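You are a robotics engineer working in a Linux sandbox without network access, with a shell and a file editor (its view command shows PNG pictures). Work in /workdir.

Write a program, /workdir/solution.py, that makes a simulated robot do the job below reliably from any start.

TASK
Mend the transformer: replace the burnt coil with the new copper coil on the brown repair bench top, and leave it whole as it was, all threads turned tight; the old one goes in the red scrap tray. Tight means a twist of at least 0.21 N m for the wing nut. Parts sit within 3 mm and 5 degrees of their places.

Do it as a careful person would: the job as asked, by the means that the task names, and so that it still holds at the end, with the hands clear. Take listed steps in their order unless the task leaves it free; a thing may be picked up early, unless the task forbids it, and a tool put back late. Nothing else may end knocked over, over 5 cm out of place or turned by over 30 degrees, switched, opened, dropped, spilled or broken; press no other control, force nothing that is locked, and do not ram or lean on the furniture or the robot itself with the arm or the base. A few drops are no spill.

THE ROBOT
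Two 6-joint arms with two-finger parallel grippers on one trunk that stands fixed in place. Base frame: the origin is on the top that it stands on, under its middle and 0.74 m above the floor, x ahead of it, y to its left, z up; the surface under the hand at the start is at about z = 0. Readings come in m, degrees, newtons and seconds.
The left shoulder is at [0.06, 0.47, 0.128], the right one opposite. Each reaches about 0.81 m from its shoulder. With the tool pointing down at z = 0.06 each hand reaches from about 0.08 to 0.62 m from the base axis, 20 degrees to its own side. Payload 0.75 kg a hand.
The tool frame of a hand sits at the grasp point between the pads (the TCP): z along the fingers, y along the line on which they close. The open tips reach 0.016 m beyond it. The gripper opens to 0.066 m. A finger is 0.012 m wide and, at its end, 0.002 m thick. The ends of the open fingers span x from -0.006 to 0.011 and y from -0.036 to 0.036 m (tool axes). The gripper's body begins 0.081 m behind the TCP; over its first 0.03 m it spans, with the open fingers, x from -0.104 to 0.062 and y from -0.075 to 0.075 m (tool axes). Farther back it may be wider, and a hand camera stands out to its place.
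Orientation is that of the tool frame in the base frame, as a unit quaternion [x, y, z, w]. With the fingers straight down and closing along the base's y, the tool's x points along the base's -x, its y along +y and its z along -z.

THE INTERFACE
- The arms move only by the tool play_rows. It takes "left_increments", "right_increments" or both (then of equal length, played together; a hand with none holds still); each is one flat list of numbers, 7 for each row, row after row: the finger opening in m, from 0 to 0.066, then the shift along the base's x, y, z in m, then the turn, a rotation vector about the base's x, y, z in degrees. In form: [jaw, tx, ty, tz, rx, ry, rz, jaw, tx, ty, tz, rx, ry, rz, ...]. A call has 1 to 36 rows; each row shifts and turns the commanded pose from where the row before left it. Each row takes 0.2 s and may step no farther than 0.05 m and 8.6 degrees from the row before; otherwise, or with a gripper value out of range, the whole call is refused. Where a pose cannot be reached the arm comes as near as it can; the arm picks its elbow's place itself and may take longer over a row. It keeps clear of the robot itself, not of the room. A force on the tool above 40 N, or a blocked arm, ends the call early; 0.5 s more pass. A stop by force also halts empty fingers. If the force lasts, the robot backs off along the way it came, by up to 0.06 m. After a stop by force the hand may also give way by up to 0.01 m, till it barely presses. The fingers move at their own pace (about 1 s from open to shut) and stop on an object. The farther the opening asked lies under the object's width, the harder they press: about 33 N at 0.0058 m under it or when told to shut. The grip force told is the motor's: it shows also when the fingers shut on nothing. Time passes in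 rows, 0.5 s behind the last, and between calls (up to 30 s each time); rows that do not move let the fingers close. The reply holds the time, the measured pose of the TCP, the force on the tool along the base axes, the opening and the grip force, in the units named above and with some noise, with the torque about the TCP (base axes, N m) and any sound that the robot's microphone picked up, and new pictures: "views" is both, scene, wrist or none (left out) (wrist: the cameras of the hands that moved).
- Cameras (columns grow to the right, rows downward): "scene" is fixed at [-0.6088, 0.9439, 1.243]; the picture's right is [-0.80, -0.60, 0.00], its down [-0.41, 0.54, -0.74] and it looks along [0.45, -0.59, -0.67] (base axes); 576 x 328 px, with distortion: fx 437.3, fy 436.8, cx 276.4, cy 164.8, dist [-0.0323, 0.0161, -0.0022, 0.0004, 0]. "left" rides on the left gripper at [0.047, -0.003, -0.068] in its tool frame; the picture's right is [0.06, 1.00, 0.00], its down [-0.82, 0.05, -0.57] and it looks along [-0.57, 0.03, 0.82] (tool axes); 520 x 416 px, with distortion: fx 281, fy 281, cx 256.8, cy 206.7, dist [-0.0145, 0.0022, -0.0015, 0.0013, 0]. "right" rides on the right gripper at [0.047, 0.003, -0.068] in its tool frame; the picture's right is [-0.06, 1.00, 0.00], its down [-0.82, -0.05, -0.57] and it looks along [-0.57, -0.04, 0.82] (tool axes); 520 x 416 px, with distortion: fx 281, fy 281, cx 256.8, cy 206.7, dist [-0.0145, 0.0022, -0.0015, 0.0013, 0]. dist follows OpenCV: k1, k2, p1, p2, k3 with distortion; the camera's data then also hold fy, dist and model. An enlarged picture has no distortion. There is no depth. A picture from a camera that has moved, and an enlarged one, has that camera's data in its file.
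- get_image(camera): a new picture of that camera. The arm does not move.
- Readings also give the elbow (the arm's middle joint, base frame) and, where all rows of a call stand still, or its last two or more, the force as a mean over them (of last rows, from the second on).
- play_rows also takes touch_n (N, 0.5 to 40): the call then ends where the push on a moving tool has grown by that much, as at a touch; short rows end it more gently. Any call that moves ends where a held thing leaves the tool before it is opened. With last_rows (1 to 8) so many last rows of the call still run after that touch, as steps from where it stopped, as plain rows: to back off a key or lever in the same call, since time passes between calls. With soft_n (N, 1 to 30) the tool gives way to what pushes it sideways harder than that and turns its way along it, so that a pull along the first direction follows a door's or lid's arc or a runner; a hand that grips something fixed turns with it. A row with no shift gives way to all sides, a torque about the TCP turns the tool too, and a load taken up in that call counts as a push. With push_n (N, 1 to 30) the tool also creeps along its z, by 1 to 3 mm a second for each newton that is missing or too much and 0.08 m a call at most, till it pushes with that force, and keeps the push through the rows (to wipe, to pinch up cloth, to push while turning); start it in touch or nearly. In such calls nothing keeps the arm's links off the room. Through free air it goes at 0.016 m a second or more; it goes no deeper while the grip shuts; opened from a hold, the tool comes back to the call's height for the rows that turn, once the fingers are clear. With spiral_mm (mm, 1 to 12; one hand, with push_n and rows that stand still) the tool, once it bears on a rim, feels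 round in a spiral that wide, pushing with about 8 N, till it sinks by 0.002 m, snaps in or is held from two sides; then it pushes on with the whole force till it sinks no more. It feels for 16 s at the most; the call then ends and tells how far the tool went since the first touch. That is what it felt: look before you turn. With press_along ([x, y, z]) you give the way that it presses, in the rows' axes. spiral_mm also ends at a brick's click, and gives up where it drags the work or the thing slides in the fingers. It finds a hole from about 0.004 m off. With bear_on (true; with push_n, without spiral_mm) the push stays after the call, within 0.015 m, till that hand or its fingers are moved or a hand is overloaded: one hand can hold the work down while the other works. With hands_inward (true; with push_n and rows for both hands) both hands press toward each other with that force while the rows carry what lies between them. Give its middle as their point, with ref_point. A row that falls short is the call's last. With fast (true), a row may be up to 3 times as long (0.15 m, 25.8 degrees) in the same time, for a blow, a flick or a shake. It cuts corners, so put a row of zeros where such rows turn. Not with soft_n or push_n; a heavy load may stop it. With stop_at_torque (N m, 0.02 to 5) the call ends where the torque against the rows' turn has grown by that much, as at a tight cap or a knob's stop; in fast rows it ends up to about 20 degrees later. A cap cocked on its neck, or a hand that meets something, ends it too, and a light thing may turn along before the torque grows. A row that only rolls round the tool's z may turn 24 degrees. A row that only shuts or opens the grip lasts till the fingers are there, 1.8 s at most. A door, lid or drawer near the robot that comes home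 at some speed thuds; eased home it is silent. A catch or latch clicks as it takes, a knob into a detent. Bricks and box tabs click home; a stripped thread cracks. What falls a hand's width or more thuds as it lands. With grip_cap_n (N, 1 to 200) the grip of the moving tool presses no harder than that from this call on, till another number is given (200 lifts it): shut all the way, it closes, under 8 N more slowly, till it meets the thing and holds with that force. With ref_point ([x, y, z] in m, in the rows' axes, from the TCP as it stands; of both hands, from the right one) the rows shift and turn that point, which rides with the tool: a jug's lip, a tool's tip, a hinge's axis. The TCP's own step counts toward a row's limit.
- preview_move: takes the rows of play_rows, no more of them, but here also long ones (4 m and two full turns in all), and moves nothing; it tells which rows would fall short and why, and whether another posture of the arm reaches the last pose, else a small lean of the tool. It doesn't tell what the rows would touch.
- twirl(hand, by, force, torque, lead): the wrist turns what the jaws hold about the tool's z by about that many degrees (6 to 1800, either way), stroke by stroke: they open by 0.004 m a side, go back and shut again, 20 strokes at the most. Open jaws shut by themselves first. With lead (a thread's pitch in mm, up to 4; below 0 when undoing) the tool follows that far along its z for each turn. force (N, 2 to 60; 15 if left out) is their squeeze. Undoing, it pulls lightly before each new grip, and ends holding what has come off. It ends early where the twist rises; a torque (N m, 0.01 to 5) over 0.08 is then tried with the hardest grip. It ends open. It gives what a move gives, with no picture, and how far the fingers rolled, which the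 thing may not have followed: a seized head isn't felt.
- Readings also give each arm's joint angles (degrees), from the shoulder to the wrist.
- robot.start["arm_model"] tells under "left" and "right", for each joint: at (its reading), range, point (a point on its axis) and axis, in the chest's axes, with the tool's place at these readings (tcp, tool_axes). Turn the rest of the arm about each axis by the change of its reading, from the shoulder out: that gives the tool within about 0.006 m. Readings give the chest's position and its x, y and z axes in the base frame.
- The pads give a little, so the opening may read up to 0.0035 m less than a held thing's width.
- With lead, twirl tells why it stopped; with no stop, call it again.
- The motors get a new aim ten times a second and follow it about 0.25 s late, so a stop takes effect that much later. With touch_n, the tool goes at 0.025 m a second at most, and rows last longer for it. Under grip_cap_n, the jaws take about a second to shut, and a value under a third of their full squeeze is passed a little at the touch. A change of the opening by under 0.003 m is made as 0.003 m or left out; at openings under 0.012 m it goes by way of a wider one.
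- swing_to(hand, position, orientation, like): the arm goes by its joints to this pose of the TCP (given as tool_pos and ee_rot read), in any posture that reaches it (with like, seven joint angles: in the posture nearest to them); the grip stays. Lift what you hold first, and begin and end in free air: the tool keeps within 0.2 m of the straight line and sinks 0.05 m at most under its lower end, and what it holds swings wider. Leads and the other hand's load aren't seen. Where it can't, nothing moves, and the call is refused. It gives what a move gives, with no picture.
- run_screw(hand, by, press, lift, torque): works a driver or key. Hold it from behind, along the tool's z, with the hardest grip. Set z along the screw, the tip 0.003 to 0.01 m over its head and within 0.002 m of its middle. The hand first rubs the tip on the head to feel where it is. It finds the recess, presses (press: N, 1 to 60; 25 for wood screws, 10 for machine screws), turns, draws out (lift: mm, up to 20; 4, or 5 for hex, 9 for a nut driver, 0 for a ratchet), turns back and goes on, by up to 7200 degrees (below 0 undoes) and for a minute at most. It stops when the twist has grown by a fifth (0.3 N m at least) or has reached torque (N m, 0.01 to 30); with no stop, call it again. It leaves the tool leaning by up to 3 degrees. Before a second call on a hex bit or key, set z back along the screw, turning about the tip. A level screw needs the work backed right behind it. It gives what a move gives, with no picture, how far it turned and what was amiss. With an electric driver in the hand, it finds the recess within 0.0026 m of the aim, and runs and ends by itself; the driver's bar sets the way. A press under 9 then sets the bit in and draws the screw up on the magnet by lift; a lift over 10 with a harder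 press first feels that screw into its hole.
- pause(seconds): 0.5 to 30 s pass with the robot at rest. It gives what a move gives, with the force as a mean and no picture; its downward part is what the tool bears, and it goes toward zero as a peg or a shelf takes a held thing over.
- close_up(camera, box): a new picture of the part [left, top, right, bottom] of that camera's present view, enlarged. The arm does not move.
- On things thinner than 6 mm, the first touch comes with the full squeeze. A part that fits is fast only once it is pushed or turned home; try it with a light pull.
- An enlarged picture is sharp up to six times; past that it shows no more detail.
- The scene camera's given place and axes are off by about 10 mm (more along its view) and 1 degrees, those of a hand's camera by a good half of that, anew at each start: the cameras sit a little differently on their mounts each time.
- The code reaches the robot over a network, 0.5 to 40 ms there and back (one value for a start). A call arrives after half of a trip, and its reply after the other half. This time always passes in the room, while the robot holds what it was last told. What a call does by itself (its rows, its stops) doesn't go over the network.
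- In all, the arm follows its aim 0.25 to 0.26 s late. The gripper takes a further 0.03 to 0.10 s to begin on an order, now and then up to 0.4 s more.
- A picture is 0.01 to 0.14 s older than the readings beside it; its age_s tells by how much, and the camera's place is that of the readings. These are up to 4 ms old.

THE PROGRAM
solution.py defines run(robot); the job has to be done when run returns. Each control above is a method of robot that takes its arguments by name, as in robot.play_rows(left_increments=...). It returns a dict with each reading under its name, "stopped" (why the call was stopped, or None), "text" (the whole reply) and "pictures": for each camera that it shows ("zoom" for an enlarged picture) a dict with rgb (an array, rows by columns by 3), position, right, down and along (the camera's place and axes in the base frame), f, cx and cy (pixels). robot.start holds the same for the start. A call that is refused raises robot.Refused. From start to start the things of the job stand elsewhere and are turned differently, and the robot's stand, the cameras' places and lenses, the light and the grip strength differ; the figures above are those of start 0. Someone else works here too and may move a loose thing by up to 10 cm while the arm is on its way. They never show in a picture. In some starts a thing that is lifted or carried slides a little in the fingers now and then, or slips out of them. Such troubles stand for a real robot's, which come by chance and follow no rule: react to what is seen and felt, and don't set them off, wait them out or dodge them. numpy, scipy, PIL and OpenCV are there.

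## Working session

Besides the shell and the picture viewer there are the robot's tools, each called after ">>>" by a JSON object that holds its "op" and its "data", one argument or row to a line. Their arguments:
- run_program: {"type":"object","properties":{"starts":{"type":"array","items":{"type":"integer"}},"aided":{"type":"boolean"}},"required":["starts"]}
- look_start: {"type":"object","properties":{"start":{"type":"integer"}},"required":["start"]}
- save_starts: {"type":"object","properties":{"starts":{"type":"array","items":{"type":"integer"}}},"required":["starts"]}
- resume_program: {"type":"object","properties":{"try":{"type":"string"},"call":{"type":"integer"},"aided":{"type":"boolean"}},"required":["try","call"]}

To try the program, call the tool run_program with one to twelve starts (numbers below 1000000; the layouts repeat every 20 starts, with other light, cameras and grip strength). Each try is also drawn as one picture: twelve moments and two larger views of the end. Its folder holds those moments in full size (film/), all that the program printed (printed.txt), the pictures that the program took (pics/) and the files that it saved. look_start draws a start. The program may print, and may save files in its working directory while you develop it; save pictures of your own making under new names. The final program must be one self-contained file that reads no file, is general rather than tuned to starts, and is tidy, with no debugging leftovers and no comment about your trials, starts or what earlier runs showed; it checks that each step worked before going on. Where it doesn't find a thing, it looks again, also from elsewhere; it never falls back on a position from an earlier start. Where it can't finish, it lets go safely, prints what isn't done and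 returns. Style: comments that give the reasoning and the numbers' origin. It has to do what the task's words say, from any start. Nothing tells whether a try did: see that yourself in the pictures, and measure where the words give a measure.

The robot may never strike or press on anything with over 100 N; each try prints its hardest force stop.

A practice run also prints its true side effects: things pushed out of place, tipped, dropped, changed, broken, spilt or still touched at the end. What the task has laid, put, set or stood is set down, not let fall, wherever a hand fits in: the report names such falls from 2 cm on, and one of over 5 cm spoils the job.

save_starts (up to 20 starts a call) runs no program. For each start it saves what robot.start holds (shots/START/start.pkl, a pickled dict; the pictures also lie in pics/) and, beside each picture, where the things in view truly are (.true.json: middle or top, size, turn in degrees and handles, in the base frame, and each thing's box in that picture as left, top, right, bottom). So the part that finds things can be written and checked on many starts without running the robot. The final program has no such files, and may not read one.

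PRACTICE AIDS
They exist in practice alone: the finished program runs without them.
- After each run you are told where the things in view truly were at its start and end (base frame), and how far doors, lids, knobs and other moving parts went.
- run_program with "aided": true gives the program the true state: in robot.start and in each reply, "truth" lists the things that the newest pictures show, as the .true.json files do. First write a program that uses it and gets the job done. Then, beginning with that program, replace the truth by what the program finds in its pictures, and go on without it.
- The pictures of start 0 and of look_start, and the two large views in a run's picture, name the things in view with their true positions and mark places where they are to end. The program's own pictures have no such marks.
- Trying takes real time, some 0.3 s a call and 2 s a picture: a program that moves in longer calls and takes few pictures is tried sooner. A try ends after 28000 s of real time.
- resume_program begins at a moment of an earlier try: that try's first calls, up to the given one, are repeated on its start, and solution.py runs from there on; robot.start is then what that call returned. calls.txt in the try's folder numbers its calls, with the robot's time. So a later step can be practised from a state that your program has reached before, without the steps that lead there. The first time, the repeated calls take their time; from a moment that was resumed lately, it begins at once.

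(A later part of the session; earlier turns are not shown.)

```bash
cd /workdir && cat dev/p2_vision.py dev/p3_parts.py
```

```text
# ---------------------------------------------------------------- shapes

class Shape:
    """A rigid thing as convex solids (they hide what lies behind) and points on its edges."""

    def __init__(self):
        self.solids = []
        self.edges = np.zeros((0, 14))

    def line(self, a, b, n1, n2, smooth=False, spacing=0.5 * MM):
        a, b = np.asarray(a, float), np.asarray(b, float)
        length = np.linalg.norm(b - a)
        n = max(1, int(round(length / spacing)))
        at = a + np.outer((np.arange(n) + 0.5) / n, b - a)
        rest = np.r_[(b - a) / length, n1, n2, smooth, length / n]
        self.edges = np.vstack([self.edges, np.hstack([at, np.tile(rest, (n, 1))])])
        return self

    def prism(self, outline, z0, z1, T=np.eye(4), smooth=False, edges='tbs', taper=1.0):
        """A convex outline (counter-clockwise, mm) drawn out from z0 to z1 (mm)."""
        low = np.c_[outline, np.full(len(outline), z0)] * MM
        high = np.c_[np.asarray(outline) * taper, np.full(len(outline), z1)] * MM
        sides = np.cross(np.roll(low, -1, 0) - low, high - low)
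        sides /= np.linalg.norm(sides, axis=1)[:, None]
        up = np.array([0.0, 0.0, 1.0])
        part = Shape()
        for k in range(len(low)):
            nxt = (k + 1) % len(low)
            if 't' in edges:
                part.line(high[k], high[nxt], up, sides[k])
            if 'b' in edges:
                part.line(low[k], low[nxt], -up, sides[k])
            if 's' in edges:
                part.line(low[k], high[k], sides[k - 1], sides[k], smooth)
        normals = np.vstack([sides, up, -up])
        part.solids.append(np.c_[normals, np.sum(normals * np.vstack([low, high[0], low[0]]), 1)])
        return self.add(part, T)

    def box(self, x, y, z, **options):
        return self.prism([(x[0], y[0]), (x[1], y[0]), (x[1], y[1]), (x[0], y[1])], *z, **options)

    def round(self, radius, z0, z1, **options):
        a = np.arange(24) * np.pi / 12
        return self.prism(radius * np.c_[np.cos(a), np.sin(a)], z0, z1, smooth=True, **options)

    def hull(self, points):
        planes = np.unique(ConvexHull(points).equations.round(7), axis=0)
        self.solids.append(planes * [1, 1, 1, -1])
        return self

    def add(self, other, T=np.eye(4), edges=True):
        R = T[:3, :3]
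        for planes in other.solids:
            normals = planes[:, :3] @ R.T
            self.solids.append(np.c_[normals, planes[:, 3] + normals @ T[:3, 3]])
        if edges:
            e = other.edges
            self.edges = np.vstack([self.edges, np.hstack(
                [apply(T, e[:, :3]), e[:, 3:6] @ R.T, e[:, 6:9] @ R.T, e[:, 9:12] @ R.T, e[:, 12:]])])
        return self

    def hides(self, eye, P, grow=-0.15 * MM):
        """Which of the points P lie behind one of the solids, seen from eye."""
        hidden = np.zeros(len(P), bool)
        for planes in self.solids:
            outside = planes[:, :3] @ eye - planes[:, 3] - grow
            rate = (P - eye) @ planes[:, :3].T
            t = -outside / np.where(np.abs(rate) < 1e-12, 1e-12, rate)
            enter = np.where(rate < 0, t, 0).max(1)
            leave = np.where(rate >= 0, t, 1).min(1)
            hidden |= np.maximum(enter, 0) < np.minimum(leave, 1)
        return hidden


# ---------------------------------------------------------------- pictures

class View:
    """A picture without distortion, and the pose T of its camera."""

    def __init__(self, picture):
        self.f, self.c = picture['f'], np.array([picture['cx'], picture['cy']])
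        rgb = np.ascontiguousarray(picture['rgb'], np.uint8)
        if picture.get('dist') is not None:
            K = np.array([[self.f, 0, self.c[0]], [0, picture.get('fy', self.f), self.c[1]], [0, 0, 1]])
            square = np.array([[self.f, 0, self.c[0]], [0, self.f, self.c[1]], [0, 0, 1]])
            maps = cv2.initUndistortRectifyMap(K, np.array(picture['dist'], float), None, square,
                                               rgb.shape[1::-1], cv2.CV_32FC1)
            rgb = cv2.remap(rgb, *maps, cv2.INTER_CUBIC, borderMode=cv2.BORDER_REPLICATE)
        self.rgb = rgb
        self.size = np.array(rgb.shape[1::-1])
        axes = np.array([picture['right'], picture['down'], picture['along']], float).T
        self.T = pose(picture['position'], Rot.from_matrix(axes).as_matrix())
        self.smooth = cv2.GaussianBlur(rgb.astype(np.float32), (0, 0), 0.7)
        self.cover = Shape()
        self._maps = None

    def project(self, P):
        C = (np.asarray(P, float) - self.T[:3, 3]) @ self.T[:3, :3]
        return self.f * C[..., :2] / np.maximum(C[..., 2:], 1e-3) + self.c

    def inside(self, uv, margin=3):
        return np.all((uv > margin) & (uv < self.size - 1 - margin), -1)

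    def on_level(self, uv, z):
        """Where the rays through these pixels meet the level z."""
        uv = np.asarray(uv, float)
        rays = np.concatenate([(uv - self.c) / self.f, np.ones(uv.shape[:-1] + (1,))], -1) @ self.T[:3, :3].T
        return self.T[:3, 3] + rays * ((z - self.T[2, 3]) / np.minimum(rays[..., 2:], -1e-3))

    def distance_maps(self):
        """For each of 12 directions, the distance to the nearest edge that runs that way."""
        if self._maps is None:
            image = np.log(cv2.GaussianBlur(self.smooth, (0, 0), 0.7) + 25)
            gx, gy = cv2.Sobel(image, -1, 1, 0) / 8, cv2.Sobel(image, -1, 0, 1) / 8
            pick = np.argmax(gx ** 2 + gy ** 2, 2)[..., None]
            gx, gy = (np.take_along_axis(g, pick, 2)[..., 0] for g in (gx, gy))
            edge = cv2.Canny((gx * 4000).astype(np.int16), (gy * 4000).astype(np.int16),
                             0.012 * 4000, 0.03 * 4000, L2gradient=True) > 0
            angle = np.arctan2(gy, gx)
            self._maps = np.array([cv2.distanceTransform(
                np.uint8(~(edge & (np.abs(wrap(angle - k * np.pi / 12, np.pi)) < 14 * DEG))),
                cv2.DIST_L2, 3) for k in range(12)]).clip(0, 100)
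        return self._maps

    def outline(self, shape, T, most=500, clip=True):
        """Points on the edges of the shape at T that this view shows, evenly spread."""
        e = shape.edges
        eye = apply(inv(T), self.T[:3, 3])
        ray = eye - e[:, :3]
        ray /= np.linalg.norm(ray, axis=1)[:, None]
        face1, face2 = np.sum(ray * e[:, 6:9], 1) > 0, np.sum(ray * e[:, 9:12], 1) > 0
        e = e[np.where(e[:, 12] > 0, face1 != face2, face1 | face2)]
        P = apply(T, e[:, :3])
        uv = self.project(P)
        keep = (self.inside(uv) if clip else True) & ((P - self.T[:3, 3]) @ self.T[:3, 2] > 0.02)
        pixels = np.linalg.norm(self.project(P + e[:, 3:6] @ T[:3, :3].T * e[:, 13:]) - uv, axis=1) * keep
        step = max(2.5, pixels.sum() / (2 * most))
        e = e[np.diff(np.floor(np.r_[0, np.cumsum(pixels)] / step)) > 0]
        e = e[~shape.hides(eye, e[:, :3])]
        e = e[~self.cover.hides(self.T[:3, 3], apply(T, e[:, :3]), grow=0.3 * MM)]
        return e[:, :3], e[:, 3:6]

    def normals(self, P, D):
        uv = self.project(P)
        along = self.project(P + 0.1 * MM * D) - uv
        along /= np.linalg.norm(along, axis=-1, keepdims=True) + 1e-12
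        return uv, np.stack([-along[..., 1], along[..., 0]], -1)

    def steps_across(self, uv, normal, reach):
        """The strongest colour steps across each edge point: offsets (pixels) and merits (0 to 1)."""
        s = np.arange(-reach - 2, reach + 3, dtype=np.float32)
        along = np.c_[normal[:, 1], -normal[:, 0]]
        profile = 0
        for t in (-1.5, 0, 1.5):
            at = ((uv + t * along)[:, None] + s[None, :, None] * normal[:, None]).astype(np.float32)
            profile = profile + cv2.remap(self.smooth, at[..., 0], at[..., 1], cv2.INTER_LINEAR,
                                          borderMode=cv2.BORDER_REPLICATE) / 3
        slope = np.linalg.norm(profile[:, 2:] - profile[:, :-2], axis=2) / 2
        left, mid, right = slope[:, :-2], slope[:, 1:-1], slope[:, 2:]
        contrast = mid / (profile[:, 2:-2].mean(2) + 40)
        merit = np.where((mid > left) & (mid >= right), contrast ** 2 / (contrast ** 2 + 0.05 ** 2), 0)
        offset = s[2:-2] + 0.5 * (left - right) / np.minimum(left - 2 * mid + right, -1e-6)
        top = np.argsort(-merit, 1)[:, :4]
        merit = np.take_along_axis(merit, top, 1)
        return np.where(merit > 0, np.take_along_axis(offset, top, 1), 0), merit


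class Fit:
    """The pose of a shape that best lays its edges on those of some views.

    The pose is the guess, shifted and turned about the pivot; spread gives the doubt about
    these six numbers (base axes), as standard deviations or as a covariance.
    """

    def __init__(self, shape, views, guess, spread, pivot=None):
        self.shape, self.views, self.guess = shape, views, guess
        self.pivot = guess[:3, 3] if pivot is None else np.asarray(pivot, float)
        spread = np.asarray(spread, float)
        self.prior = np.diag(spread ** 2) if spread.ndim == 1 else spread
        self.weight = np.linalg.inv(self.prior)
        self.x = np.zeros(6)
        self.cov, self.match, self.count = self.prior, 0.0, 0

    def at(self, x):
        R = rot(x[3:])
        return pose(self.pivot + x[:3] - R @ self.pivot, R) @ self.guess

    @property
    def T(self):
        return self.at(self.x)

    def search(self, number=1500, keep=3):
        """A swarm of poses, drawn from the doubt and bred toward the picture's edges."""
        rng = np.random.default_rng(0)
        root = np.linalg.cholesky(self.prior)
        sets = []
        for view in self.views:
            P, D = view.outline(self.shape, self.guess, most=220 // len(self.views))
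            if len(P) > 5:
                P, D = apply(self.guess, P), D @ self.guess[:3, :3].T
                sets.append((view, P - self.pivot, D))
        if not sets:
            return self

        def cost(X, cut):
            R = Rot.from_rotvec(X[:, 3:]).as_matrix().transpose(0, 2, 1)
            total = []
            for view, P, D in sets:
                uv, normal = view.normals(P @ R + (self.pivot + X[:, None, :3]), D @ R)
                bins = np.round(np.arctan2(normal[..., 1], normal[..., 0]) * 12 / np.pi).astype(int) % 12
                pixel = np.clip(np.round(uv), 0, view.size - 1).astype(int)
                d = np.minimum(view.distance_maps()[bins, pixel[..., 1], pixel[..., 0]] / cut, 1)
                total.append(np.where(view.inside(uv, 0), d, 0.8))
            return np.hstack(total).mean(1) + 0.002 * np.sum(X @ self.weight * X, 1)

        X = rng.normal(size=(number, 6)) @ root.T
        view, P, D = sets[0]
        blur = np.median(np.linalg.norm(view.project(P.mean(0) @ Rot.from_rotvec(X[:, 3:]).as_matrix().transpose(0, 2, 1)
                                                     + self.pivot + X[:, :3]) - view.project(P.mean(0) + self.pivot), axis=1))
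        cut = max(0.35 * blur, 5.0)
        for _ in range(7):
            best = X[np.argsort(cost(X, cut))[:30]]
            mix = best[rng.integers(30, size=(3, number // 3))]
            X = np.vstack([best, mix[0] + 0.5 * (mix[1] - mix[2]) * rng.uniform(0.2, 1.2, (number // 3, 1))
                           + 0.04 * rng.normal(size=(number // 3, 6)) @ root.T])
            cut = max(0.7 * cut, 3.0)
        results = []
        for x in X[np.argsort(cost(X, 3.0))[:keep * 8:8]]:
            self.x = x
            self.refine()
            results.append((self.match - 0.002 * self.x @ self.weight @ self.x, len(results),
                            self.x, self.cov, self.match, self.count))
        self.x, self.cov, self.match, self.count = max(results)[2:]
        return self

    def refine(self, widths=(3.0, 1.5, 0.9)):
        """Gauss-Newton on the edge offsets; each point leans to the steps near it."""
        for width in widths:
            rows, offsets, merits = [], [], []
            T = self.T
            for view in self.views:
                P, D = view.outline(self.shape, T)
                if len(P) == 0:
                    continue
                P = apply(T, P)
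                uv, normal = view.normals(P, D @ T[:3, :3].T)
                offset, merit = view.steps_across(uv, normal, int(3 * width + 1))
                depth = (P - view.T[:3, 3]) @ view.T[:3, 2]
                g = np.c_[normal * view.f, -np.sum(normal * (uv - view.c), 1)] / depth[:, None] @ view.T[:3, :3].T
                rows.append(np.c_[g, np.cross(P - self.pivot - self.x[:3], g)])
                offsets.append(offset)
                merits.append(merit)
            if not rows:
                self.match, self.count = 0.0, 0
                return self
            A, offset, merit = np.vstack(rows), np.vstack(offsets), np.vstack(merits)
            # Neighbouring points err alike, so all together count as some 60 at the most.
            worth = min(0.3, 60 / len(A)) / max(0.6, 0.6 * width) ** 2
            dx = np.zeros(6)
            for _ in range(8):
                like = merit * np.exp(-0.5 * ((offset - (A @ dx)[:, None]) / width) ** 2)
                share = like / (like.sum(1, keepdims=True) + 0.15)
                H = worth * (A.T * share.sum(1)) @ A + self.weight
                dx = np.linalg.solve(H, worth * A.T @ np.sum(share * offset, 1) - self.weight @ self.x)
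            self.x = np.r_[self.x[:3] + dx[:3], rotvec(rot(dx[3:]) @ rot(self.x[3:]))]
            self.cov, self.count = np.linalg.inv(H), len(A)
            self.match = float(np.mean(np.max(
                merit * np.exp(-0.5 * ((offset - (A @ dx)[:, None]) / 1.2) ** 2), 1)))
        return self


# ---------------------------------------------------------------- the parts (mm)

def at(x, y=0.0, z=0.0, turn=0.0):
    return pose(np.array([x, y, z]) * MM, rz(turn))


STUD_X, STUD_TOP, SLEEVE_TOP = 86, 114, 92
COIL_Z, LEG_TOP, BAR_Z, CHANNEL_Z, NUT_Z = 26, 80, 80, 88, 99


def coil_shape():
    s = Shape().box((-23, 23), (-26, 26), (0, 2.5)).box((-23, 23), (-26, 26), (49.5, 52))
    corners = ((1, 1), (-1, 1), (-1, -1), (1, -1))
    winding = [(a * 14.3 + 7.5 * np.cos(t), b * 17.3 + 7.5 * np.sin(t))
               for k, (a, b) in enumerate(corners) for t in (k + np.arange(5) / 4) * np.pi / 2]
    s.prism(winding, 2.5, 49.5, smooth=True, edges='s')
    bore = [np.array([a * 11.5, b * 14.5, 52]) * MM for a, b in corners]
    for k, (a, b) in enumerate(corners):
        s.line(bore[k - 1], bore[k], (0, 0, 1), (0, 0, 1))
        s.box((-2.5, 2.5), (-0.5, 0.5), (52, 59), T=at(13 * a, 23 * b), edges='ts')
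    return s


def nut_shape():
    s = Shape().round(6.58, 0, 7.1)
    wing = [(5, 1.2), (11, 3.5), (16.3, 8.5), (16.4, 14), (14, 17), (10, 16), (5.5, 7.5)]
    for turn in (-np.pi / 2, np.pi / 2):
        s.prism(np.array(wing) * 1.012, -1.5, 1.5, T=pose(R=rz(turn) @ rot([np.pi / 2, 0, 0])))
    return s


def channel_shape():
    s = Shape().box((-100, 100), (-17.5, 17.5), (8, 11), edges='ts')
    for y in ((15, 17.5), (-17.5, -15)):
        s.box((-100, 100), y, (0, 8), edges='bs')
    return s


def stud_shape():
    s = Shape().round(5, 4.5, SLEEVE_TOP).round(3, SLEEVE_TOP, STUD_TOP - 1.5, edges='s')
    return s.round(3, STUD_TOP - 1.5, STUD_TOP, taper=2 / 3, edges='ts')


def leg_shape():
    return Shape().box((-11, 11), (-14, 14), (COIL_Z, LEG_TOP), edges='ts')


def core_shape():
    s = Shape().box((-100, 100), (-42, 42), (0, 4.5)).box((-77, 77), (-14.5, 14.5), (4.5, COIL_Z), edges='')
    for y in ((14.5, 24.5), (-24.5, -14.5)):
        s.box((-80, 80), y, (4.5, COIL_Z))
    for end in (-1, 1):
        s.add(STUD, at(end * STUD_X)).add(COIL, at(end * 55, 0, COIL_Z))
    return s


def finger_shape(width):
    s = Shape()
    near, far, outer = (8.82, -0.1, 16), (-1.14, -0.16, 16), (8.82, 1.46, 16)
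    for side in (-1, 1):
        def place(points):
            return (np.array(points, float) * MM + [0, width / 2, 0]) * [1, side, 1]
        for a, b in ((near, far), (outer, (14.32, 14.01, -12)), (far, (-19.97, 5.15, -35))):
            s.line(*place([a, b]), (1, 0, 0), (0, 0, -1))
        s.hull(place([near, far, outer, (-1.14, 1.46, 16)]
                     + [(x, y, -45) for x in (-23.7, 20.8) for y in (6.2, 28.8)]))
        s.hull(place([(x, y, z) for x in (-20, 22) for y in (8, 70) for z in (-50, -24)]))
    return s


COIL, NUT, CHANNEL, STUD, LEG = coil_shape(), nut_shape(), channel_shape(), stud_shape(), leg_shape()
STUD_END = Shape().round(2, -0.1, 0, edges='t')
BAR = Shape().box((-80, 80), (-14, 14), (0, 16))
CORE = core_shape()
```

```bash
cd /workdir && cat dev/p4_cell.py
```

```text
# ---------------------------------------------------------------- calibration

class Hand(Arm):
    """An arm whose true pose is kept known through its camera."""

    SPREAD = np.r_[np.array([1.0, 0.8, 0.8, 2.5, 1.5, 2.5]) * DEG, [5 * MM] * 3, [0.6 * DEG] * 3,
                   np.array([0.5, 0.5, 0.8]) * MM, [0.2 * DEG] * 3]

    def __init__(self, cell, side, first):
        super().__init__(cell, side)
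        self.own = slice(first, first + 18)
        picture = cell.robot.start['pictures'][side]
        self.lens = picture['f'], np.array([picture['cx'], picture['cy']]), np.array(picture['rgb'].shape[1::-1])
        self.mount = inv(self.T) @ View(picture).T
        self.seen_from = self.T
        self.held = None

    def fading(self, T):
        d = gap(self.seen_from, T)
        return np.exp(-np.linalg.norm(d[:3]) / 0.15 - np.linalg.norm(d[3:]) / (120 * DEG))

    def tool(self, state=None):
        e = (self.cell.state if state is None else state)[self.own]
        return moved(self.fk(self.q + e[:6]), e[12:] * self.fading(self.T))

    def eye(self, state=None):
        """The camera in the tool's frame."""
        return moved(self.mount, (self.cell.state if state is None else state)[self.own][6:12])

    def reading_for(self, T):
        e = self.cell.state[self.own]
        azimuth, _, twist = self.polar(T)
        was = self.polar(self.T)
        q = self.q + e[:6]
        q[0] += wrap(azimuth - was[0]) * np.sign(self.axes[0, 2])
        q[5] += (twist - was[2]) * np.sign(self.axes[5, 2])
        return self.fk(self.ik(moved(T, -e[12:] * self.fading(T)), q) - e[:6])

    def move(self, *stations, **options):
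        return self.go(*[self.reading_for(T) for T in stations], **options)

    def place(self, T, step=0.012, **options):
        d = gap(self.tool(), T)
        if np.linalg.norm(d[:3]) > 4 * MM or np.linalg.norm(d[3:]) > 2 * DEG:
            self.move(T, step=step)
        return self.settle(self.reading_for(T), **options)

    def travel(self, T, height):
        """Up to the given height, round the shoulder on an arc that keeps off the mast, and down to T."""
        start = self.tool()
        (a0, r0, t0), (a1, r1, t1) = self.polar(start), self.polar(T)
        tilt = rotvec(rz(-a0 - t0 + a1 + t1) @ start[:3, :3] @ T[:3, :3].T)

        def station(s, radius, z):
            azimuth, twist = a0 + s * wrap(a1 - a0), t0 + s * (t1 - t0)
            R = rz(azimuth + twist - a1 - t1) @ rot((1 - s) * tilt) @ T[:3, :3]
            return pose([*(self.shoulder[:2] + radius * np.array([np.cos(azimuth), np.sin(azimuth)])), z], R)

        z0, z1 = max(start[2, 3], height), max(T[2, 3], height)
        inner = 0.3 if abs(wrap(a1 - a0)) > 15 * DEG else 1.0
        n = int(max(abs(t1 - t0) / (30 * DEG), abs(wrap(a1 - a0)) / (10 * DEG))) + 1
        stations = [station(0, r0, z0)] + [station(s, min(r0 + s * (r1 - r0), inner), z0 + s * (z1 - z0))
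                                           for s in np.arange(n + 1) / n] + [station(1, r1, z1), T]
        keep = [start]
        for S in stations:
            if np.abs(gap(keep[-1], S)).max() > 2 * MM or S is T:
                keep.append(S)
        return self.move(*keep[1:])

    def grip(self, width, **options):
        return self.rows([np.r_[width, np.zeros(6)]] * 2, **options)

    def look(self, point=None, times=2.0, whole=True):
        """New pictures: the whole view and, if a point is given, the part around it, enlarged."""
        self.cell.age(self)
        views = []
        if whole:
            views.append(View(self.cell.call('get_image', camera=self.side)['pictures'][self.side]))
        if point is not None:
            f, centre, size = self.lens
            C = apply(inv(self.tool() @ self.eye()), point)
            half = size / times / 2
            middle = np.clip(f * C[:2] / max(C[2], 0.01) + centre, half, size - half)
            box = [float(x) for x in np.r_[middle - half, middle + half]]
            views.append(View(self.cell.call('close_up', camera=self.side, box=box)['pictures']['zoom']))
        return self.posed(views)

    def inspect(self, part, T):
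        """Pictures of a part at T. Of a long one, the far end tells where it lies along its length."""
        if part.size[0] < 0.1:
            return self.look(apply(T, [0, 0, part.size[2] / 2]), 3.0 if part.shape is NUT else 1.5)
        ends = apply(T, [[end * (part.size[0] / 2 - 0.008), 0, part.size[2]] for end in (-1, 1)])
        return self.look(min(ends, key=lambda end: end @ self.tool()[:3, 0]), 4.0)

    def posed(self, views, load=True):
        cover = Shape().add(finger_shape(self.width), self.tool(), edges=False)
        if load and self.held is not None:
            cover.add(self.held.shape, self.tool() @ self.held.in_hand, edges=False)
        for view in views:
            view.T, view.cover = self.tool() @ self.eye(), cover
        return views

    def learn_mount(self, views):
        fingers = finger_shape(self.width)
        fingers.solids = []
        for view in views:
            view.T, view.cover = self.eye(), Shape()
        fit = self.cell.learn(fingers, views, lambda state: inv(self.eye(state)), np.zeros(3), 0.6)
        self.posed(views)
        return fit

    def learn_pose(self, views, without=None, least=0.45):
        cell = self.cell
        shape = cell.assembly(without)
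        if without is not None:
            shape.add(without.shape, without.fitted, edges=without.shape is CHANNEL and not without.moved)
        fit = cell.learn(shape, views,
                         lambda state: inv(self.tool(state) @ self.eye(state)) @ cell.core(state),
                         self.tool()[:3, 3], least)
        self.posed(views)
        return fit

    def learn_load(self, views):
        """Fit the held part in the hand: it can slide and swivel only in the plane of the pads."""
        part = self.held
        self.posed(views, load=False)
        tool, tips = self.tool(), np.array([0, 0, 0.012])
        across = part.in_hand[:3, 1] * np.sign(part.in_hand[1, 1])
        guess = pose(tips, rot(np.cross(across, [0, 1, 0]))) @ pose(-tips) @ part.in_hand
        guess[1, 3] = 0
        axes = np.kron(np.eye(2), tool[:3, :3])
        spread = np.r_[np.array([3.0, 0.4, 2.5]) * MM, np.array([0.4, 4.0, part.twists]) * DEG]
        fit = Fit(part.shape, views, tool @ guess, axes * spread ** 2 @ axes.T, apply(tool, tips)).search()
        fit.good = fit.match >= part.least
        if fit.good:
            part.in_hand = inv(tool) @ fit.T
        self.posed(views)
        return fit

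    def hold(self, part):
        self.held, self.weight = part, part.weight if part else 0.0


class Part:
    play = 1 * MM
    moved = False

    def __init__(self, name, shape, seat, size, opening, tips, entry, weight, middle=3.8):
        self.name, self.shape, self.seat, self.weight = name, shape, seat, weight
        self.size = np.array(size) * MM
        self.opening, self.tips, self.entry, self.middle = opening * MM, tips * MM, entry * MM, middle * MM
        self.least, self.twists = (0.35, 8.0) if shape is NUT else (0.45, 0.6)
        self.fitted = seat
        self.T = None
        self.in_hand = None

    def grip(self, turn, lean=0.0):
        """The tool's pose in the part's frame."""
        return down([0, 0, self.tips], turn) @ pose(R=rot([0, -lean, 0])) @ pose([-self.middle, 0, -16 * MM])


class Cell:
    def __init__(self, robot):
        self.robot = robot
        self.hands = {'left': Hand(self, 'left', 0), 'right': Hand(self, 'right', 18)}
        self.state = np.zeros(42)
        self.doubt = np.diag(np.r_[Hand.SPREAD, Hand.SPREAD, 10 * MM, 10 * MM, 1 * MM,
                                   0.15 * DEG, 0.15 * DEG, 2 * DEG] ** 2)
        self.core_guess = np.eye(4)
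        self.nuts = [Part('wing nut', NUT, at(end * STUD_X, 0, NUT_Z, np.pi / 2), (13, 33, 17), 44, 4.5, STUD_TOP, 0.1, 0)
                     for end in (1, -1)]
        self.channel = Part('clamp channel', CHANNEL, at(0, 0, CHANNEL_Z), (200, 35, 11), 50, 3.5, STUD_TOP - 8, 1.5)
        self.bar = Part('laminated bar', BAR, at(0, 0, BAR_Z), (160, 28, 16), 40, 5, SLEEVE_TOP, 3.0)
        self.burnt, self.new = (Part(name, COIL, at(0, 0, COIL_Z), (46, 52, 52), 66, 41, LEG_TOP, 1.5)
                                for name in ('burnt coil', 'new coil'))
        self.new.fitted = None
        self.parts = [*self.nuts, self.channel, self.bar, self.burnt, self.new]

    def call(self, name, **arguments):
        reply = getattr(self.robot, name)(**arguments)
        if 'left_tool_pos' in reply:
            for hand in self.hands.values():
                hand.read(reply)
            self.clock = reply['clock']
        return reply

    def core(self, state=None):
        return moved(self.core_guess, (self.state if state is None else state)[36:])

    def assembly(self, without=None):
        s = Shape().add(CORE)
        if self.bar.fitted is None:
            for x in (-55, 0, 55):
                s.add(LEG, at(x))
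        for part in self.parts:
            if part.fitted is not None and part is not without:
                s.add(part.shape, part.fitted, edges=part.shape is not NUT and not part.moved)
        return s

    def age(self, hand):
        keep = np.ones(42)
        rest = slice(hand.own.start + 12, hand.own.stop)
        keep[rest] = 0.95 * hand.fading(hand.T)
        fresh = np.zeros(42)
        fresh[rest] = (1 - keep[rest] ** 2) * Hand.SPREAD[12:] ** 2
        fresh[[36, 37, 41]] = (0.15 * MM) ** 2, (0.15 * MM) ** 2, (0.05 * DEG) ** 2
        self.state = self.state * keep
        self.doubt = self.doubt * np.outer(keep, keep) + np.diag(fresh)
        hand.seen_from = hand.T

    def learn(self, shape, views, in_camera, pivot, least):
        """Fit a shape whose pose in the camera's frame follows from the state, and update that."""
        camera = views[0].T
        guess = camera @ in_camera(self.state)

        def offset(state):
            D = camera @ in_camera(state) @ inv(guess)
            return np.r_[apply(D, pivot) - pivot, rotvec(D)]

        def slopes(state):
            x = offset(state)
            return x, np.array([offset(state + 1e-5 * e) - x for e in np.eye(42)]).T / 1e-5

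        x, G = slopes(self.state)
        spread = 2 * G @ self.doubt @ G.T + np.diag(np.r_[[0.7 * MM] * 3, [0.3 * DEG] * 3] ** 2)
        fit = Fit(shape, views[:1], guess, spread, pivot).search()
        if len(views) > 1:
            fit.views = views
            fit.refine()
        fit.good = fit.match >= least and fit.count >= 40
        if fit.good:
            total = np.linalg.inv(fit.cov)
            floor = np.linalg.inv(np.eye(6) + (total - fit.weight) @ np.diag(np.r_[[0.05 * MM] * 3, [0.04 * DEG] * 3] ** 2))
            H, b = floor @ (total - fit.weight), floor @ total @ fit.x
            before, weight = self.state, np.linalg.inv(self.doubt)
            for k in range(3):
                if k:
                    x, G = slopes(self.state)
                self.doubt = np.linalg.inv(weight + G.T @ H @ G)
                self.state = self.state + self.doubt @ (G.T @ (b - H @ x) - weight @ (self.state - before))
        return fit
```

```bash
cd /workdir && cat dev/p5_job.py
```

```text
# ---------------------------------------------------------------- the job

UP = np.array([0.0, 0.0, 1.0])
PITCH = 1 * MM
SAFE = 0.135


class Slipped(Exception):
    """The hand no longer holds its part."""


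class Job(Cell):
    def where(self, part):
        return part.T if part.fitted is None else self.core() @ part.fitted

    def nearest_hand(self, T):
        return min(self.hands.values(), key=lambda hand: hand.polar(T)[1])

    @staticmethod
    def facing(hand, T, relative, twist=0.0):
        """Every part looks the same after half a turn: take the way round that suits the wrist."""
        return min((T @ pose(R=rz(turn)) for turn in (0, np.pi)),
                   key=lambda S: abs(hand.polar(S @ relative)[2] - twist))

    def grip_pose(self, hand, part, lean=0.0, twist=0.0):
        grip = part.grip(0, lean)
        return self.facing(hand, self.where(part), grip, twist) @ grip

    def rest_pose(self, hand):
        return down([0.16, np.sign(hand.shoulder[1]) * 0.28, 0.24], -np.sign(hand.shoulder[1]) * 65 * DEG)

    def use(self, hand):
        """Only one hand works at a time; the other waits on its own side."""
        for other in self.hands.values():
            if other is not hand and np.linalg.norm(gap(other.tool(), self.rest_pose(other))[:3]) > 0.06:
                other.travel(self.rest_pose(other), 0.2)

    def calibrate(self, hand):
        self.use(hand)
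        end = np.sign(apply(inv(self.core()), hand.shoulder)[0])
        spot = apply(self.core(), [end * 0.136, 0, 0.2])
        heading = hand.polar(pose(spot))[0]
        hand.travel(down(spot, heading), 0.2)
        views = hand.look()
        for side in (-1, 1):
            views += hand.look(apply(hand.tool(), [0, side * 0.04, 0]), 2, whole=False)
        f = hand.learn_mount(views)
        g = hand.learn_pose(views[:1])
        note(self, 'mount', f.match, 'pose', g.match, mmdeg(g.x))  #dev
        spot = apply(self.core(), [end * 0.086, 0, 0.17])
        for twist in (80, -80):
            hand.travel(down(spot, heading + twist * DEG), 0.17)
            g = hand.learn_pose(hand.look())
            note(self, 'pose', g.match, mmdeg(g.x))  #dev

    # ------------------------------------------------------------ looking

    def see_core(self, hand, views, without=None):
        fit = hand.learn_pose(views, without)
        note(self, '   core %.2f n%d' % (fit.match, fit.count), mmdeg(fit.x))  #dev
        if not fit.good:
            keep(self, 'badcore', views, [(self.assembly(), self.core())])  #dev
            raise Failed('lost sight of the transformer')

    def see(self, hand, part):
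        """Look at a part where it is thought to be and correct its pose. Tells whether it is there."""
        views = hand.inspect(part, self.where(part))
        if part.fitted is None:
            spread = np.r_[6 * MM, 6 * MM, 3 * MM, 1 * DEG, 1 * DEG, 6 * DEG]
        else:
            self.see_core(hand, views, without=part)
            spread = np.r_[1 * MM, 1 * MM, 1.5 * MM, 0.5 * DEG, 0.5 * DEG, (10 if part.shape is NUT else 1) * DEG]
            for view in views:
                view.cover = Shape().add(view.cover).add(self.assembly(without=part), self.core(), edges=False)
        if part.shape is NUT:
            views = views[1:]
        fit = Fit(part.shape, views, self.where(part), spread).search()
        note(self, '   see %s %.2f n%d' % (part.name, fit.match, fit.count), mmdeg(fit.x), *([] if part.fitted is None else ['off seat', mmdeg(gap(part.seat, inv(self.core()) @ fit.T))]))  #dev
        keep(self, 'see', views, [(part.shape, fit.T)] + ([] if part.fitted is None else [(self.assembly(part), self.core())]))  #dev
        if fit.match < part.least:
            return False
        if part.fitted is None:
            part.T = fit.T
        elif part.shape is NUT:
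            part.fitted = pose([*part.seat[:2, 3], self.gauge(views, fit.T)], rz(yaw_of(inv(self.core()) @ fit.T)))
        else:
            part.fitted = inv(self.core()) @ fit.T
        return True

    def gauge(self, views, T):
        """The height of a nut seen at T, from how far the stud's end stands out of it."""
        height = (inv(self.core()) @ T)[2, 3]
        for view in views:
            view.cover = Shape().add(NUT, T)
        axes = np.kron(np.eye(2), T[:3, :3])
        spread = np.r_[0.05 * MM, 0.05 * MM, 1.2 * MM, [0.01 * DEG] * 3]
        end = Fit(STUD_END, views, T @ pose(UP * (STUD_TOP * MM - height)), axes * spread ** 2 @ axes.T).search()
        note(self, '   gauge %.2f n%d %.2f' % (end.match, end.count, 15.13 - (inv(T) @ end.T)[2, 3] / MM))  #dev
        return (STUD_TOP + 0.13) * MM - (inv(T) @ end.T)[2, 3] if end.match > 0.4 else height

    def check_grip(self, hand):
        if abs(hand.width - hand.held.size[1] + 2 * MM) > 4 * MM or hand.squeeze < 10:
            note(self, 'grip', hand.width, hand.squeeze)  #dev
            raise Slipped()

    def see_load(self, hand, core=False):
        self.check_grip(hand)
        part = hand.held
        views = hand.inspect(part, hand.tool() @ part.in_hand)
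        fit = hand.learn_load(views)
        note(self, '   load %.2f n%d' % (fit.match, fit.count), mmdeg(fit.x), 'in hand', mmdeg(gap(np.eye(4), inv(part.grip(0)) @ np.eye(4)) * 0 + gap(part.grip(0), inv(part.in_hand))))  #dev
        if core:
            self.see_core(hand, views)
        keep(self, 'load', views, [(self.assembly(), self.core())], hand)  #dev
        if not fit.good:
            raise Slipped()

    # ------------------------------------------------------------ taking and laying down

    def take(self, hand, part, lean=0.0):
        self.use(hand)
        hand.jaw = part.opening
        above = part.size[2] - part.tips + 0.012
        hand.travel(shifted(self.grip_pose(hand, part, lean), UP * (above + 0.02)), SAFE + 0.03)
        if not self.see(hand, part):
            raise Failed('the %s is not where it was' % part.name)
        hand.place(shifted(self.grip_pose(hand, part, lean), UP * above), tol=1.5 * MM, tol_z=3 * MM, tilt=1.5 * DEG, yaw=1.5 * DEG)
        if not self.see(hand, part):
            raise Failed('the %s is not where it was' % part.name)
        n = hand.place(self.grip_pose(hand, part, lean), tol=0.9 * MM, tol_z=1.3 * MM)
        hand.grip(part.size[1] - 8 * MM)
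        note(self, 'gripped', part.name, n, hand.width, hand.squeeze, mmdeg(gap(self.grip_pose(hand, part, lean), hand.tool())))  #dev
        self.lift(hand, part, lean)

    def lift(self, hand, part, lean=0.0):
        """Raise the part in the jaws straight up until it is clear of everything."""
        T = self.facing(hand, self.where(part), part.grip(0, lean), hand.polar(hand.tool())[2])
        part.in_hand = inv(hand.tool()) @ T
        part.fitted, part.T, part.moved = None, None, True
        hand.hold(part)
        self.check_grip(hand)
        start = hand.tool()  #dev
        stopped = hand.move(shifted(hand.tool(), UP * (max(part.entry + 0.012, 0.03) - T[2, 3] if T[2, 3] > 0.02 else 0.03)), step=0.006)
        note(self, 'lifted', stopped, mmdeg(gap(start, hand.tool())), 'lead', (hand.ik(hand.command, hand.q) - hand.q) / DEG, 'F', hand.force, 'J', hand.chain(hand.q)[1][2])  #dev
        self.see_load(hand)

    def carry(self, hand, T):
        """Bring the held part to T, its foot higher than the studs on the way."""
        part = hand.held
        goal = T @ inv(part.in_hand)
        hand.travel(goal, SAFE + goal[2, 3] - T[2, 3])
        self.check_grip(hand)

    def press(self, hand, level):
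        """Lower the held part until it rests, at about the given level. Returns its height then."""
        for _ in range(6):
            height = (hand.tool() @ hand.held.in_hand)[2, 3]
            went = hand.dip(8 * MM, rows=3)
            note(self, '   dip from %.1f went %.1f' % (height / MM, went / MM), hand.force)  #dev
            if went < 2.5 * MM:
                break
        self.check_grip(hand)
        return height - went

    def let_go(self, hand):
        part = hand.held
        hand.hold(None)
        hand.relax()
        hand.grip(part.opening)
        hand.move(shifted(hand.tool(), UP * (part.size[2] - part.tips + 0.015)), step=0.008)

    def put_down(self, hand, T):
        part = hand.held
        T = self.facing(hand, T, inv(part.in_hand))
        self.carry(hand, shifted(T, UP * 0.04))
        self.see_load(hand)
        hand.place(shifted(T, UP * 0.006) @ inv(part.in_hand), tol=4 * MM, tol_z=3 * MM, yaw=3 * DEG)
        self.press(hand, T[2, 3])
        part.T = hand.tool() @ part.in_hand
        self.let_go(hand)
        if not self.see(hand, part):
            raise Failed('the %s is not where it was put' % part.name)

    # ------------------------------------------------------------ fitting

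    def fit_on(self, hand, twist=0.0):
        """Set the held part on its seat; it stays in the jaws."""
        part = hand.held
        long = part.size[0] > 0.1
        seat = inv(self.core()) @ self.facing(hand, self.core() @ part.seat, inv(part.in_hand), twist)
        yaw = 0.5 * MM / (part.size[0] / 2)

        def over(z, aside=(0, 0)):
            return self.core() @ pose([seat[0, 3] + aside[0], seat[1, 3] + aside[1], z], seat)

        def bring(z, aside=(0, 0), tol=1 * MM):
            return hand.place(over(z, aside) @ inv(part.in_hand), tol=tol, yaw=yaw, point=part.in_hand[:3, 3])

        # A long part hides the transformer under it, so the hand takes its bearings from beside it.
        high = max(part.entry, STUD_TOP * MM * long) + 0.008
        beside = (0, 0.03 * long * np.sign(self.core()[:2, 1] @ self.core()[:2, 3]))
        self.carry(hand, over(high, beside))
        self.see_load(hand, core=True)
        if long:
            bring(high, beside, 2 * MM)
            self.see_load(hand, core=True)
            bring(high)
        for aside in np.array([(0, 0), (0, 0), (1, 0), (-1, 0), (0, 1), (0, -1), (2, 0), (-2, 0)]) * part.play:
            for _ in range(3):
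                n = bring(part.entry + 3.5 * MM, aside, 0.35 * MM)
                self.see_load(hand, core=part is not self.channel)
                error = gap(hand.tool() @ part.in_hand, over(part.entry + 3.5 * MM, aside))
                note(self, 'align', n, mmdeg(error))  #dev
                if np.all(np.abs(error) < [0.5 * MM, 0.5 * MM, 2.5 * MM, 1.5 * DEG, 1.5 * DEG, 1.4 * yaw]):
                    break
            snap(self, 's%04d' % (self.robot.base + len(self.robot.log)), apply(self.core(), [0, 0, 0.09]), 4)  #dev
            before = part.in_hand
            went = hand.dip(11 * MM, rows=4)
            if long:
                self.see_load(hand)
            # Caught at one end, a long part swivels between the pads while its middle goes on down.
            caught = abs(gap(before, part.in_hand)[4]) * part.size[0] / 2
            depth = part.entry - (inv(self.core()) @ hand.tool() @ part.in_hand)[2, 3] - caught
            note(self, 'entered', aside / MM, went / MM, depth / MM, caught / MM, hand.force)  #dev
            if depth > 3 * MM:
                break
            hand.dip(-6 * MM)
        else:
            raise Failed('the %s does not go on' % part.name)
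        if part.shape is not NUT:
            stopped = hand.move(over(seat[2, 3] + 2 * MM) @ inv(part.in_hand), step=0.005)
            note(self, 'down', stopped, mmdeg(gap(over(seat[2, 3]), hand.tool() @ part.in_hand)), hand.force)  #dev
        height = self.press(hand, seat[2, 3])
        note(self, 'rests at', height / MM, mmdeg(gap(over(seat[2, 3]), hand.tool() @ part.in_hand)))  #dev
        part.fitted = inv(self.core()) @ over(height if part.shape is NUT else seat[2, 3])

    # ------------------------------------------------------------ the nuts

    def stroke(self, hand, nut, way, most=np.inf, step=23 * DEG, **options):
        """Grip the wing tips and turn till the wrist is a quarter turn past its middle (way 1 undoes)."""
        start = hand.polar(hand.tool())[2]
        turn = np.clip(way * np.pi / 2 - start, -most, most)
        rows = hand.roll_rows(turn, step, 0.025)
        rise = np.r_[0, 0, 0, PITCH * turn / (2 * np.pi) / len(rows), 0, 0, 0]
        stopped = hand.rows([np.r_[0.025, np.zeros(6)]] + [row + rise for row in rows], **options)
        turn = hand.polar(hand.tool())[2] - start
        nut.fitted = pose(UP * PITCH * turn / (2 * np.pi)) @ nut.fitted @ pose(R=rz(turn))
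        note(self, 'stroke %.0f' % (turn / DEG), stopped, 'w', hand.width, 'F', hand.force, 'T', hand.torque[2], mmdeg(gap(self.grip_pose(hand, nut, twist=way * np.pi / 2), hand.tool())))  #dev
        return stopped

    def regrip(self, hand, nut, way):
        """Open, roll back and stand ready at the wing tips again."""
        turn = -way * np.pi / 2 - hand.polar(hand.tool())[2]
        hand.rows([np.r_[nut.opening, np.zeros(6)]] + hand.roll_rows(turn, 23 * DEG, nut.opening))
        self.meet(hand, nut, way)

    def meet(self, hand, nut, way):
        if not self.see(hand, nut):
            raise Failed('lost sight of a wing nut')
        goal = self.grip_pose(hand, nut, twist=-way * np.pi / 2)
        turn = hand.polar(goal)[2] - hand.polar(hand.tool())[2]
        if abs(turn) > 1 * DEG:
            hand.rows(hand.roll_rows(turn, 23 * DEG, nut.opening))
        n = hand.place(goal, tol=1.0 * MM, tilt=1.5 * DEG, yaw=2.5 * DEG)
        note(self, '   met %.1f' % (turn / DEG), n)  #dev

    def unscrew(self, hand, nut):
        """Turn the nut until it comes up with a light pull, and lift it off."""
        self.use(hand)
        hand.jaw = nut.opening
        hand.travel(shifted(self.grip_pose(hand, nut, twist=-np.pi / 2), UP * 0.028), SAFE + 0.02)
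        self.meet(hand, nut, 1)
        for _ in range(30):
            stopped = self.stroke(hand, nut, 1)
            if not stopped and nut.fitted[2, 3] > nut.seat[2, 3] + 4.5 * MM:
                before, T = hand.command, self.where(nut)
                rose = -hand.dip(-7 * MM)
                note(self, '   tug', rose / MM, hand.force)  #dev
                if rose > 3.5 * MM:
                    nut.fitted = pose(UP * rose) @ nut.fitted
                    return self.lift(hand, nut)
                hand.aim([before])
            self.regrip(hand, nut, 1)
        raise Failed('a wing nut does not come off')

    def screw(self, hand, nut):
        """Turn the nut down from where it sits on its stud until it is nearly home."""
        hand.hold(None)
        for _ in range(30):
            left = (nut.fitted[2, 3] - nut.seat[2, 3] - 0.1 * MM) / PITCH * 2 * np.pi
            if left < 15 * DEG:
                return
            self.stroke(hand, nut, -1, left)
            self.regrip(hand, nut, -1)
        raise Failed('a wing nut does not go down')
```

```bash
cd /workdir && cat dev/devhead.py dev/exp.py dev/exp_job2.py dev/t8.py dev/s1.py mont.py; ls runs | tail -30; nproc
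```

```text
import sys,pickle,os,io,time; sys.path.insert(0,'/workdir/dev')
from logwrap import Logged
np.set_printoptions(precision=2,suppress=True,linewidth=200)
def draw(view,items,k=1):
    im=cv2.resize(view.rgb[:,:,::-1],None,fx=k,fy=k,interpolation=cv2.INTER_CUBIC)
    for i,(shape,T) in enumerate(items):
        P,D=view.outline(shape,T,most=300)
        for u in view.project(apply(T,P)): cv2.circle(im,tuple(np.round(((u+0.5)*k-0.5)*16).astype(int)),10,[(255,0,0),(0,255,0),(255,0,255),(0,255,255)][i%4],-1,cv2.LINE_AA,4)
    return im
def mmdeg(x): return np.r_[x[:3]/MM,x[3:]/DEG]
def snap(c,name,point,times=6):
    v=c.sv; half=v.size/times/2; m=np.clip(v.project(point),half,v.size-half)
    r=c.call('close_up',camera='scene',box=[float(x) for x in np.r_[m-half,m+half]]); cv2.imwrite(name+'.png',r['pictures']['zoom']['rgb'][:,:,::-1])
def truth(c,name):
    r=c.call('get_image',camera='scene')
    return [(t['centre'],t['yaw'],t['tilt']) for t in r['truth'] if t['name']==name]
class _P(pickle.Pickler):
    def persistent_id(s,o):
        if isinstance(o,Logged): return 'robot'
        if isinstance(o,(Shape,type)) or type(o).__name__=='function':
            for k,v in globals().items():
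                if v is o and not k.startswith('_') and (isinstance(o,Shape) or getattr(o,'__module__',None)==Cell.__module__): return k
class _U(pickle.Unpickler):
    def persistent_load(s,k): return s.robot if k=='robot' else globals()[k]
def checkpoint(c,name):
    c.ncalls=c.robot.base+len(c.robot.log)-1
    with open('ck_%s.pkl'%name,'wb') as f: _P(f).dump(c)
    note(c,'== checkpoint',name,'call',c.ncalls)
def restore(robot,path):
    u=_U(open(path,'rb')); u.robot=robot; c=u.load(); robot.base=c.ncalls; return c
def note(c,*a):
    with open('notes.txt','a') as f: print('[%d %.0f]'%(c.robot.base+len(c.robot.log)-1,c.clock),*a,file=f)
def keep(c,name,views,items,hand=None):
    n=c.robot.base+len(c.robot.log)-1
    ims=[]
    for v in views:
        im=draw(v,items)
        if hand is not None and hand.held is not None:
            cover=v.cover; v.cover=Shape().add(finger_shape(hand.width),hand.tool(),edges=False)
            T=hand.tool()@hand.held.in_hand; P,D=v.outline(hand.held.shape,T,most=300); v.cover=cover
            for u in v.project(apply(T,P)): cv2.circle(im,tuple(np.round(u*16).astype(int)),10,(0,255,0),-1,cv2.LINE_AA,4)
        ims.append(cv2.resize(im,(520,416)))
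    cv2.imwrite('v%04d_%s.jpg'%(n,name),np.hstack(ims))
    if hand is not None and hand.held is not None: items=items+[(hand.held.shape,hand.tool()@hand.held.in_hand)]
    with open('v%04d_%s.pkl'%(n,name),'wb') as f: _P(f).dump(([(v.rgb,v.f,v.c,v.T,v.cover.solids) for v in views],[(s.solids,s.edges.astype(np.float32),T) for s,T in items], hand and (hand.tool(),hand.width)))

def pack(v,hand): return dict(rgb=v.rgb,f=v.f,c=v.c,T=v.T,tool=hand.tool(),width=hand.width,side=hand.side)
def run(robot):
    import traceback
    robot=Logged(robot); out=dict(first=[],cal=[],scan=[],truth={})
    c=Job(robot); c.clock=0; L,R=c.hands['left'],c.hands['right']
    def tr():
        for t in robot.log[-1][2].get('truth',[]):
            if not(t['name']=='copper coil' and t['centre'][2]>0.04): out['truth'][t['name']]=t
    try:
        for a in (L,R):
            a.sync(); a.go(shifted(a.T,[-0.02,0,0.04])); a.travel(shifted(c.rest_pose(a),UP*0.06),0.3)
        for a in (L,R):
            out['first'].append(pack(a.look()[0],a)); tr()
        core=out['truth']['clamp channel']['centre']
        c.core_guess=pose([core[0]+0.005,core[1]-0.005,0],rz(-np.pi/2))
        look=Hand.look
        def logged(s,*a,**k):
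            v=look(s,*a,**k); tr()
            if k.get('whole',True): s.last=v[0]
            return v
        Hand.look=logged
        lp=Hand.learn_pose
        def learn(s,views,*a,**k):
            f=lp(s,views,*a,**k); out['cal'].append(pack(views[0],s)); return f
        Hand.learn_pose=learn
        for a in (L,R):
            c.calibrate(a); s=np.sign(a.shoulder[1])
            for x,tw in ((0.17,(-135,-45,45,135)),(-0.1,(135,45,-45,-135))):
                for t in tw:
                    p=[x,s*0.25,0.3]
                    st=a.travel(down(p,a.polar(pose(p))[0]+t*DEG),0.3)
                    out['scan'].append(pack(a.look()[0],a)); note(c,st,mmdeg(gap(down(p,a.polar(pose(p))[0]+t*DEG),a.tool())),a.q/DEG)
        out['core']=c.core()
    except Exception as e: traceback.print_exc(file=sys.stdout)
    finally:
        pickle.dump(out,open('survey.pkl','wb')); robot.save()

def steps(c):
    L,R=c.hands['left'],c.hands['right']
    def start():
        for a in (L,R):
            a.sync(); a.go(shifted(a.T,[-0.02,0,0.04])); a.travel(shifted(c.rest_pose(a),UP*0.05),0.3)
    P=lambda x,y,yaw,z=0: pose([x,y,z],rz(yaw*DEG))
    return [('start',start),('calR',lambda:c.calibrate(R)),
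      ('nutR',lambda:c.unscrew(R,c.nuts[0])),('parkR',lambda:c.put_down(R,P(0.17,-0.25,65))),
      ('calL',lambda:c.calibrate(L)),
      ('nutL',lambda:c.unscrew(L,c.nuts[1])),('parkL',lambda:c.put_down(L,P(0.03,0.17,-90))),
      ('chan',lambda:c.take(R,c.channel)),('parkC',lambda:c.put_down(R,P(-0.17,-0.15,170))),
      ('bar',lambda:c.take(R,c.bar)),('parkB',lambda:c.put_down(R,P(-0.03,-0.25,170))),
      ('burnt',lambda:c.take(L,c.burnt,6*DEG)),('tray',lambda:c.put_down(L,P(0.185,0.235,-90,0.004))),
      ('new',lambda:newcoil(c,R)),('fitN',lambda:(c.fit_on(R),c.let_go(R),c.see(R,c.new))),
      ('bar2',lambda:c.take(R,c.bar)),('fitB',lambda:(c.fit_on(R),c.let_go(R),c.see(R,c.bar))),
      ('chan2',lambda:c.take(R,c.channel)),('fitC',lambda:(c.fit_on(R),c.let_go(R),c.see(R,c.channel))),
      ('nutR2',lambda:c.take(R,c.nuts[0])),('fitR',lambda:c.fit_on(R,np.pi/2)),('screwR',lambda:c.screw(R,c.nuts[0])),
      ]
def newcoil(c,R):
    try: c.take(R,c.new)
    except Failed:
        r=c.call('get_image',camera='right')
        coil=[t for t in r['truth'] if t['name']=='copper coil' and t['centre'][2]<0.04][0]
        c.new.T=pose([*coil['centre'][:2],0],rz(coil['yaw']*DEG)); c.take(R,c.new)
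RESUME='/workdir/runs/021_start3/ck_bar2.pkl'
STOP=None
def run(robot):
    import traceback
    robot=Logged(robot)
    if RESUME: c=restore(robot,RESUME)
    else:
        core=[t for t in robot.start['truth'] if t['name']=='clamp channel'][0]['centre']
        coil=[t for t in robot.start['truth'] if t['name']=='copper coil' and t['centre'][2]<0.04][0]
        c=Job(robot); c.core_guess=pose([core[0]+0.005,core[1]-0.005,0],rz(-np.pi/2)); c.sv=View(robot.start['pictures']['scene']); c.step=0; c.clock=0
        c.new.T=pose([*coil['centre'][:2],0],rz(coil['yaw']*DEG))
    try:
        for name,f in steps(c)[c.step:]:
            f(); c.step+=1; checkpoint(c,name)
            if name==STOP: break
    except Exception as e: traceback.print_exc(file=sys.stdout)
    finally:
        robot.save()
import sys,runpy; sys.path.insert(0,"/workdir")
g=runpy.run_path('/workdir/solution.py'); globals().update({k:v for k,v in g.items() if not k.startswith('__')})
from mont import mont
def load(f):
    u=g['_U'](open(f,'rb')); vs,items,h=u.load(); out=[]
    for rgb,f_,c,T,sol in vs:
        v=View(dict(rgb=rgb,f=f_,cx=c[0],cy=c[1],position=T[:3,3],right=T[:3,0],down=T[:3,1],along=T[:3,2])); v.cover.solids=sol; out.append(v)
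    its=[]
    for sol,e,T in items:
        s=Shape(); s.solids=sol; s.edges=e.astype(float); its.append((s,T))
    return out,its,h
if __name__=='__main__':
    ims=[]
    for f in sys.argv[1:]:
        vs,its,h=load(f)
        for v in vs:
            v.cover.solids=v.cover.solids[:4]; ims.append(draw(v,its,1.7*520/v.size[0]))
    mont(ims,'/tmp/m.png',2)
import sys; sys.path.insert(0,'/workdir')
import pickle,cv2
from mont import mont
d=pickle.load(open(sys.argv[1]+'/survey.pkl','rb'))
mont([v['rgb'][:,:,::-1] for v in d['first']+d['cal'][:1]+d['cal'][3:4]+d['scan']],'/tmp/m.png',4,0.9)
import sys,cv2,numpy as np
def mont(files,out,cols=2,scale=1.0):
    ims=[cv2.imread(f) if isinstance(f,str) else f for f in files]
    if scale!=1: ims=[cv2.resize(i,None,fx=scale,fy=scale,interpolation=cv2.INTER_AREA if scale<1 else cv2.INTER_CUBIC) for i in ims]
    h=max(i.shape[0] for i in ims); w=max(i.shape[1] for i in ims)
    rows=(len(ims)+cols-1)//cols
    M=np.zeros((rows*h,cols*w,3),np.uint8)
    for k,i in enumerate(ims):
        M[k//cols*h:k//cols*h+i.shape[0],k%cols*w:k%cols*w+i.shape[1]]=i
        if isinstance(files[k],str):
            cv2.putText(M,files[k].split('/')[-1][:-4],(k%cols*w+3,k//cols*h+12),0,0.4,(0,255,255),1)
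    cv2.imwrite(out,M)
if __name__=='__main__':
    mont(sys.argv[4:],sys.argv[1],int(sys.argv[2]),float(sys.argv[3]))
018_start3
019_start3
020_start3
021_start3
022_start3
023_start3
024_start3
025_start3
026_start3
027_start3
028_start12
028_start14
029_start0
029_start1
029_start10
029_start2
029_start4
029_start5
029_start6
029_start7
029_start8
029_start9
030_start11
030_start13
030_start15
030_start16
030_start17
030_start18
030_start19
030_start3
2
```

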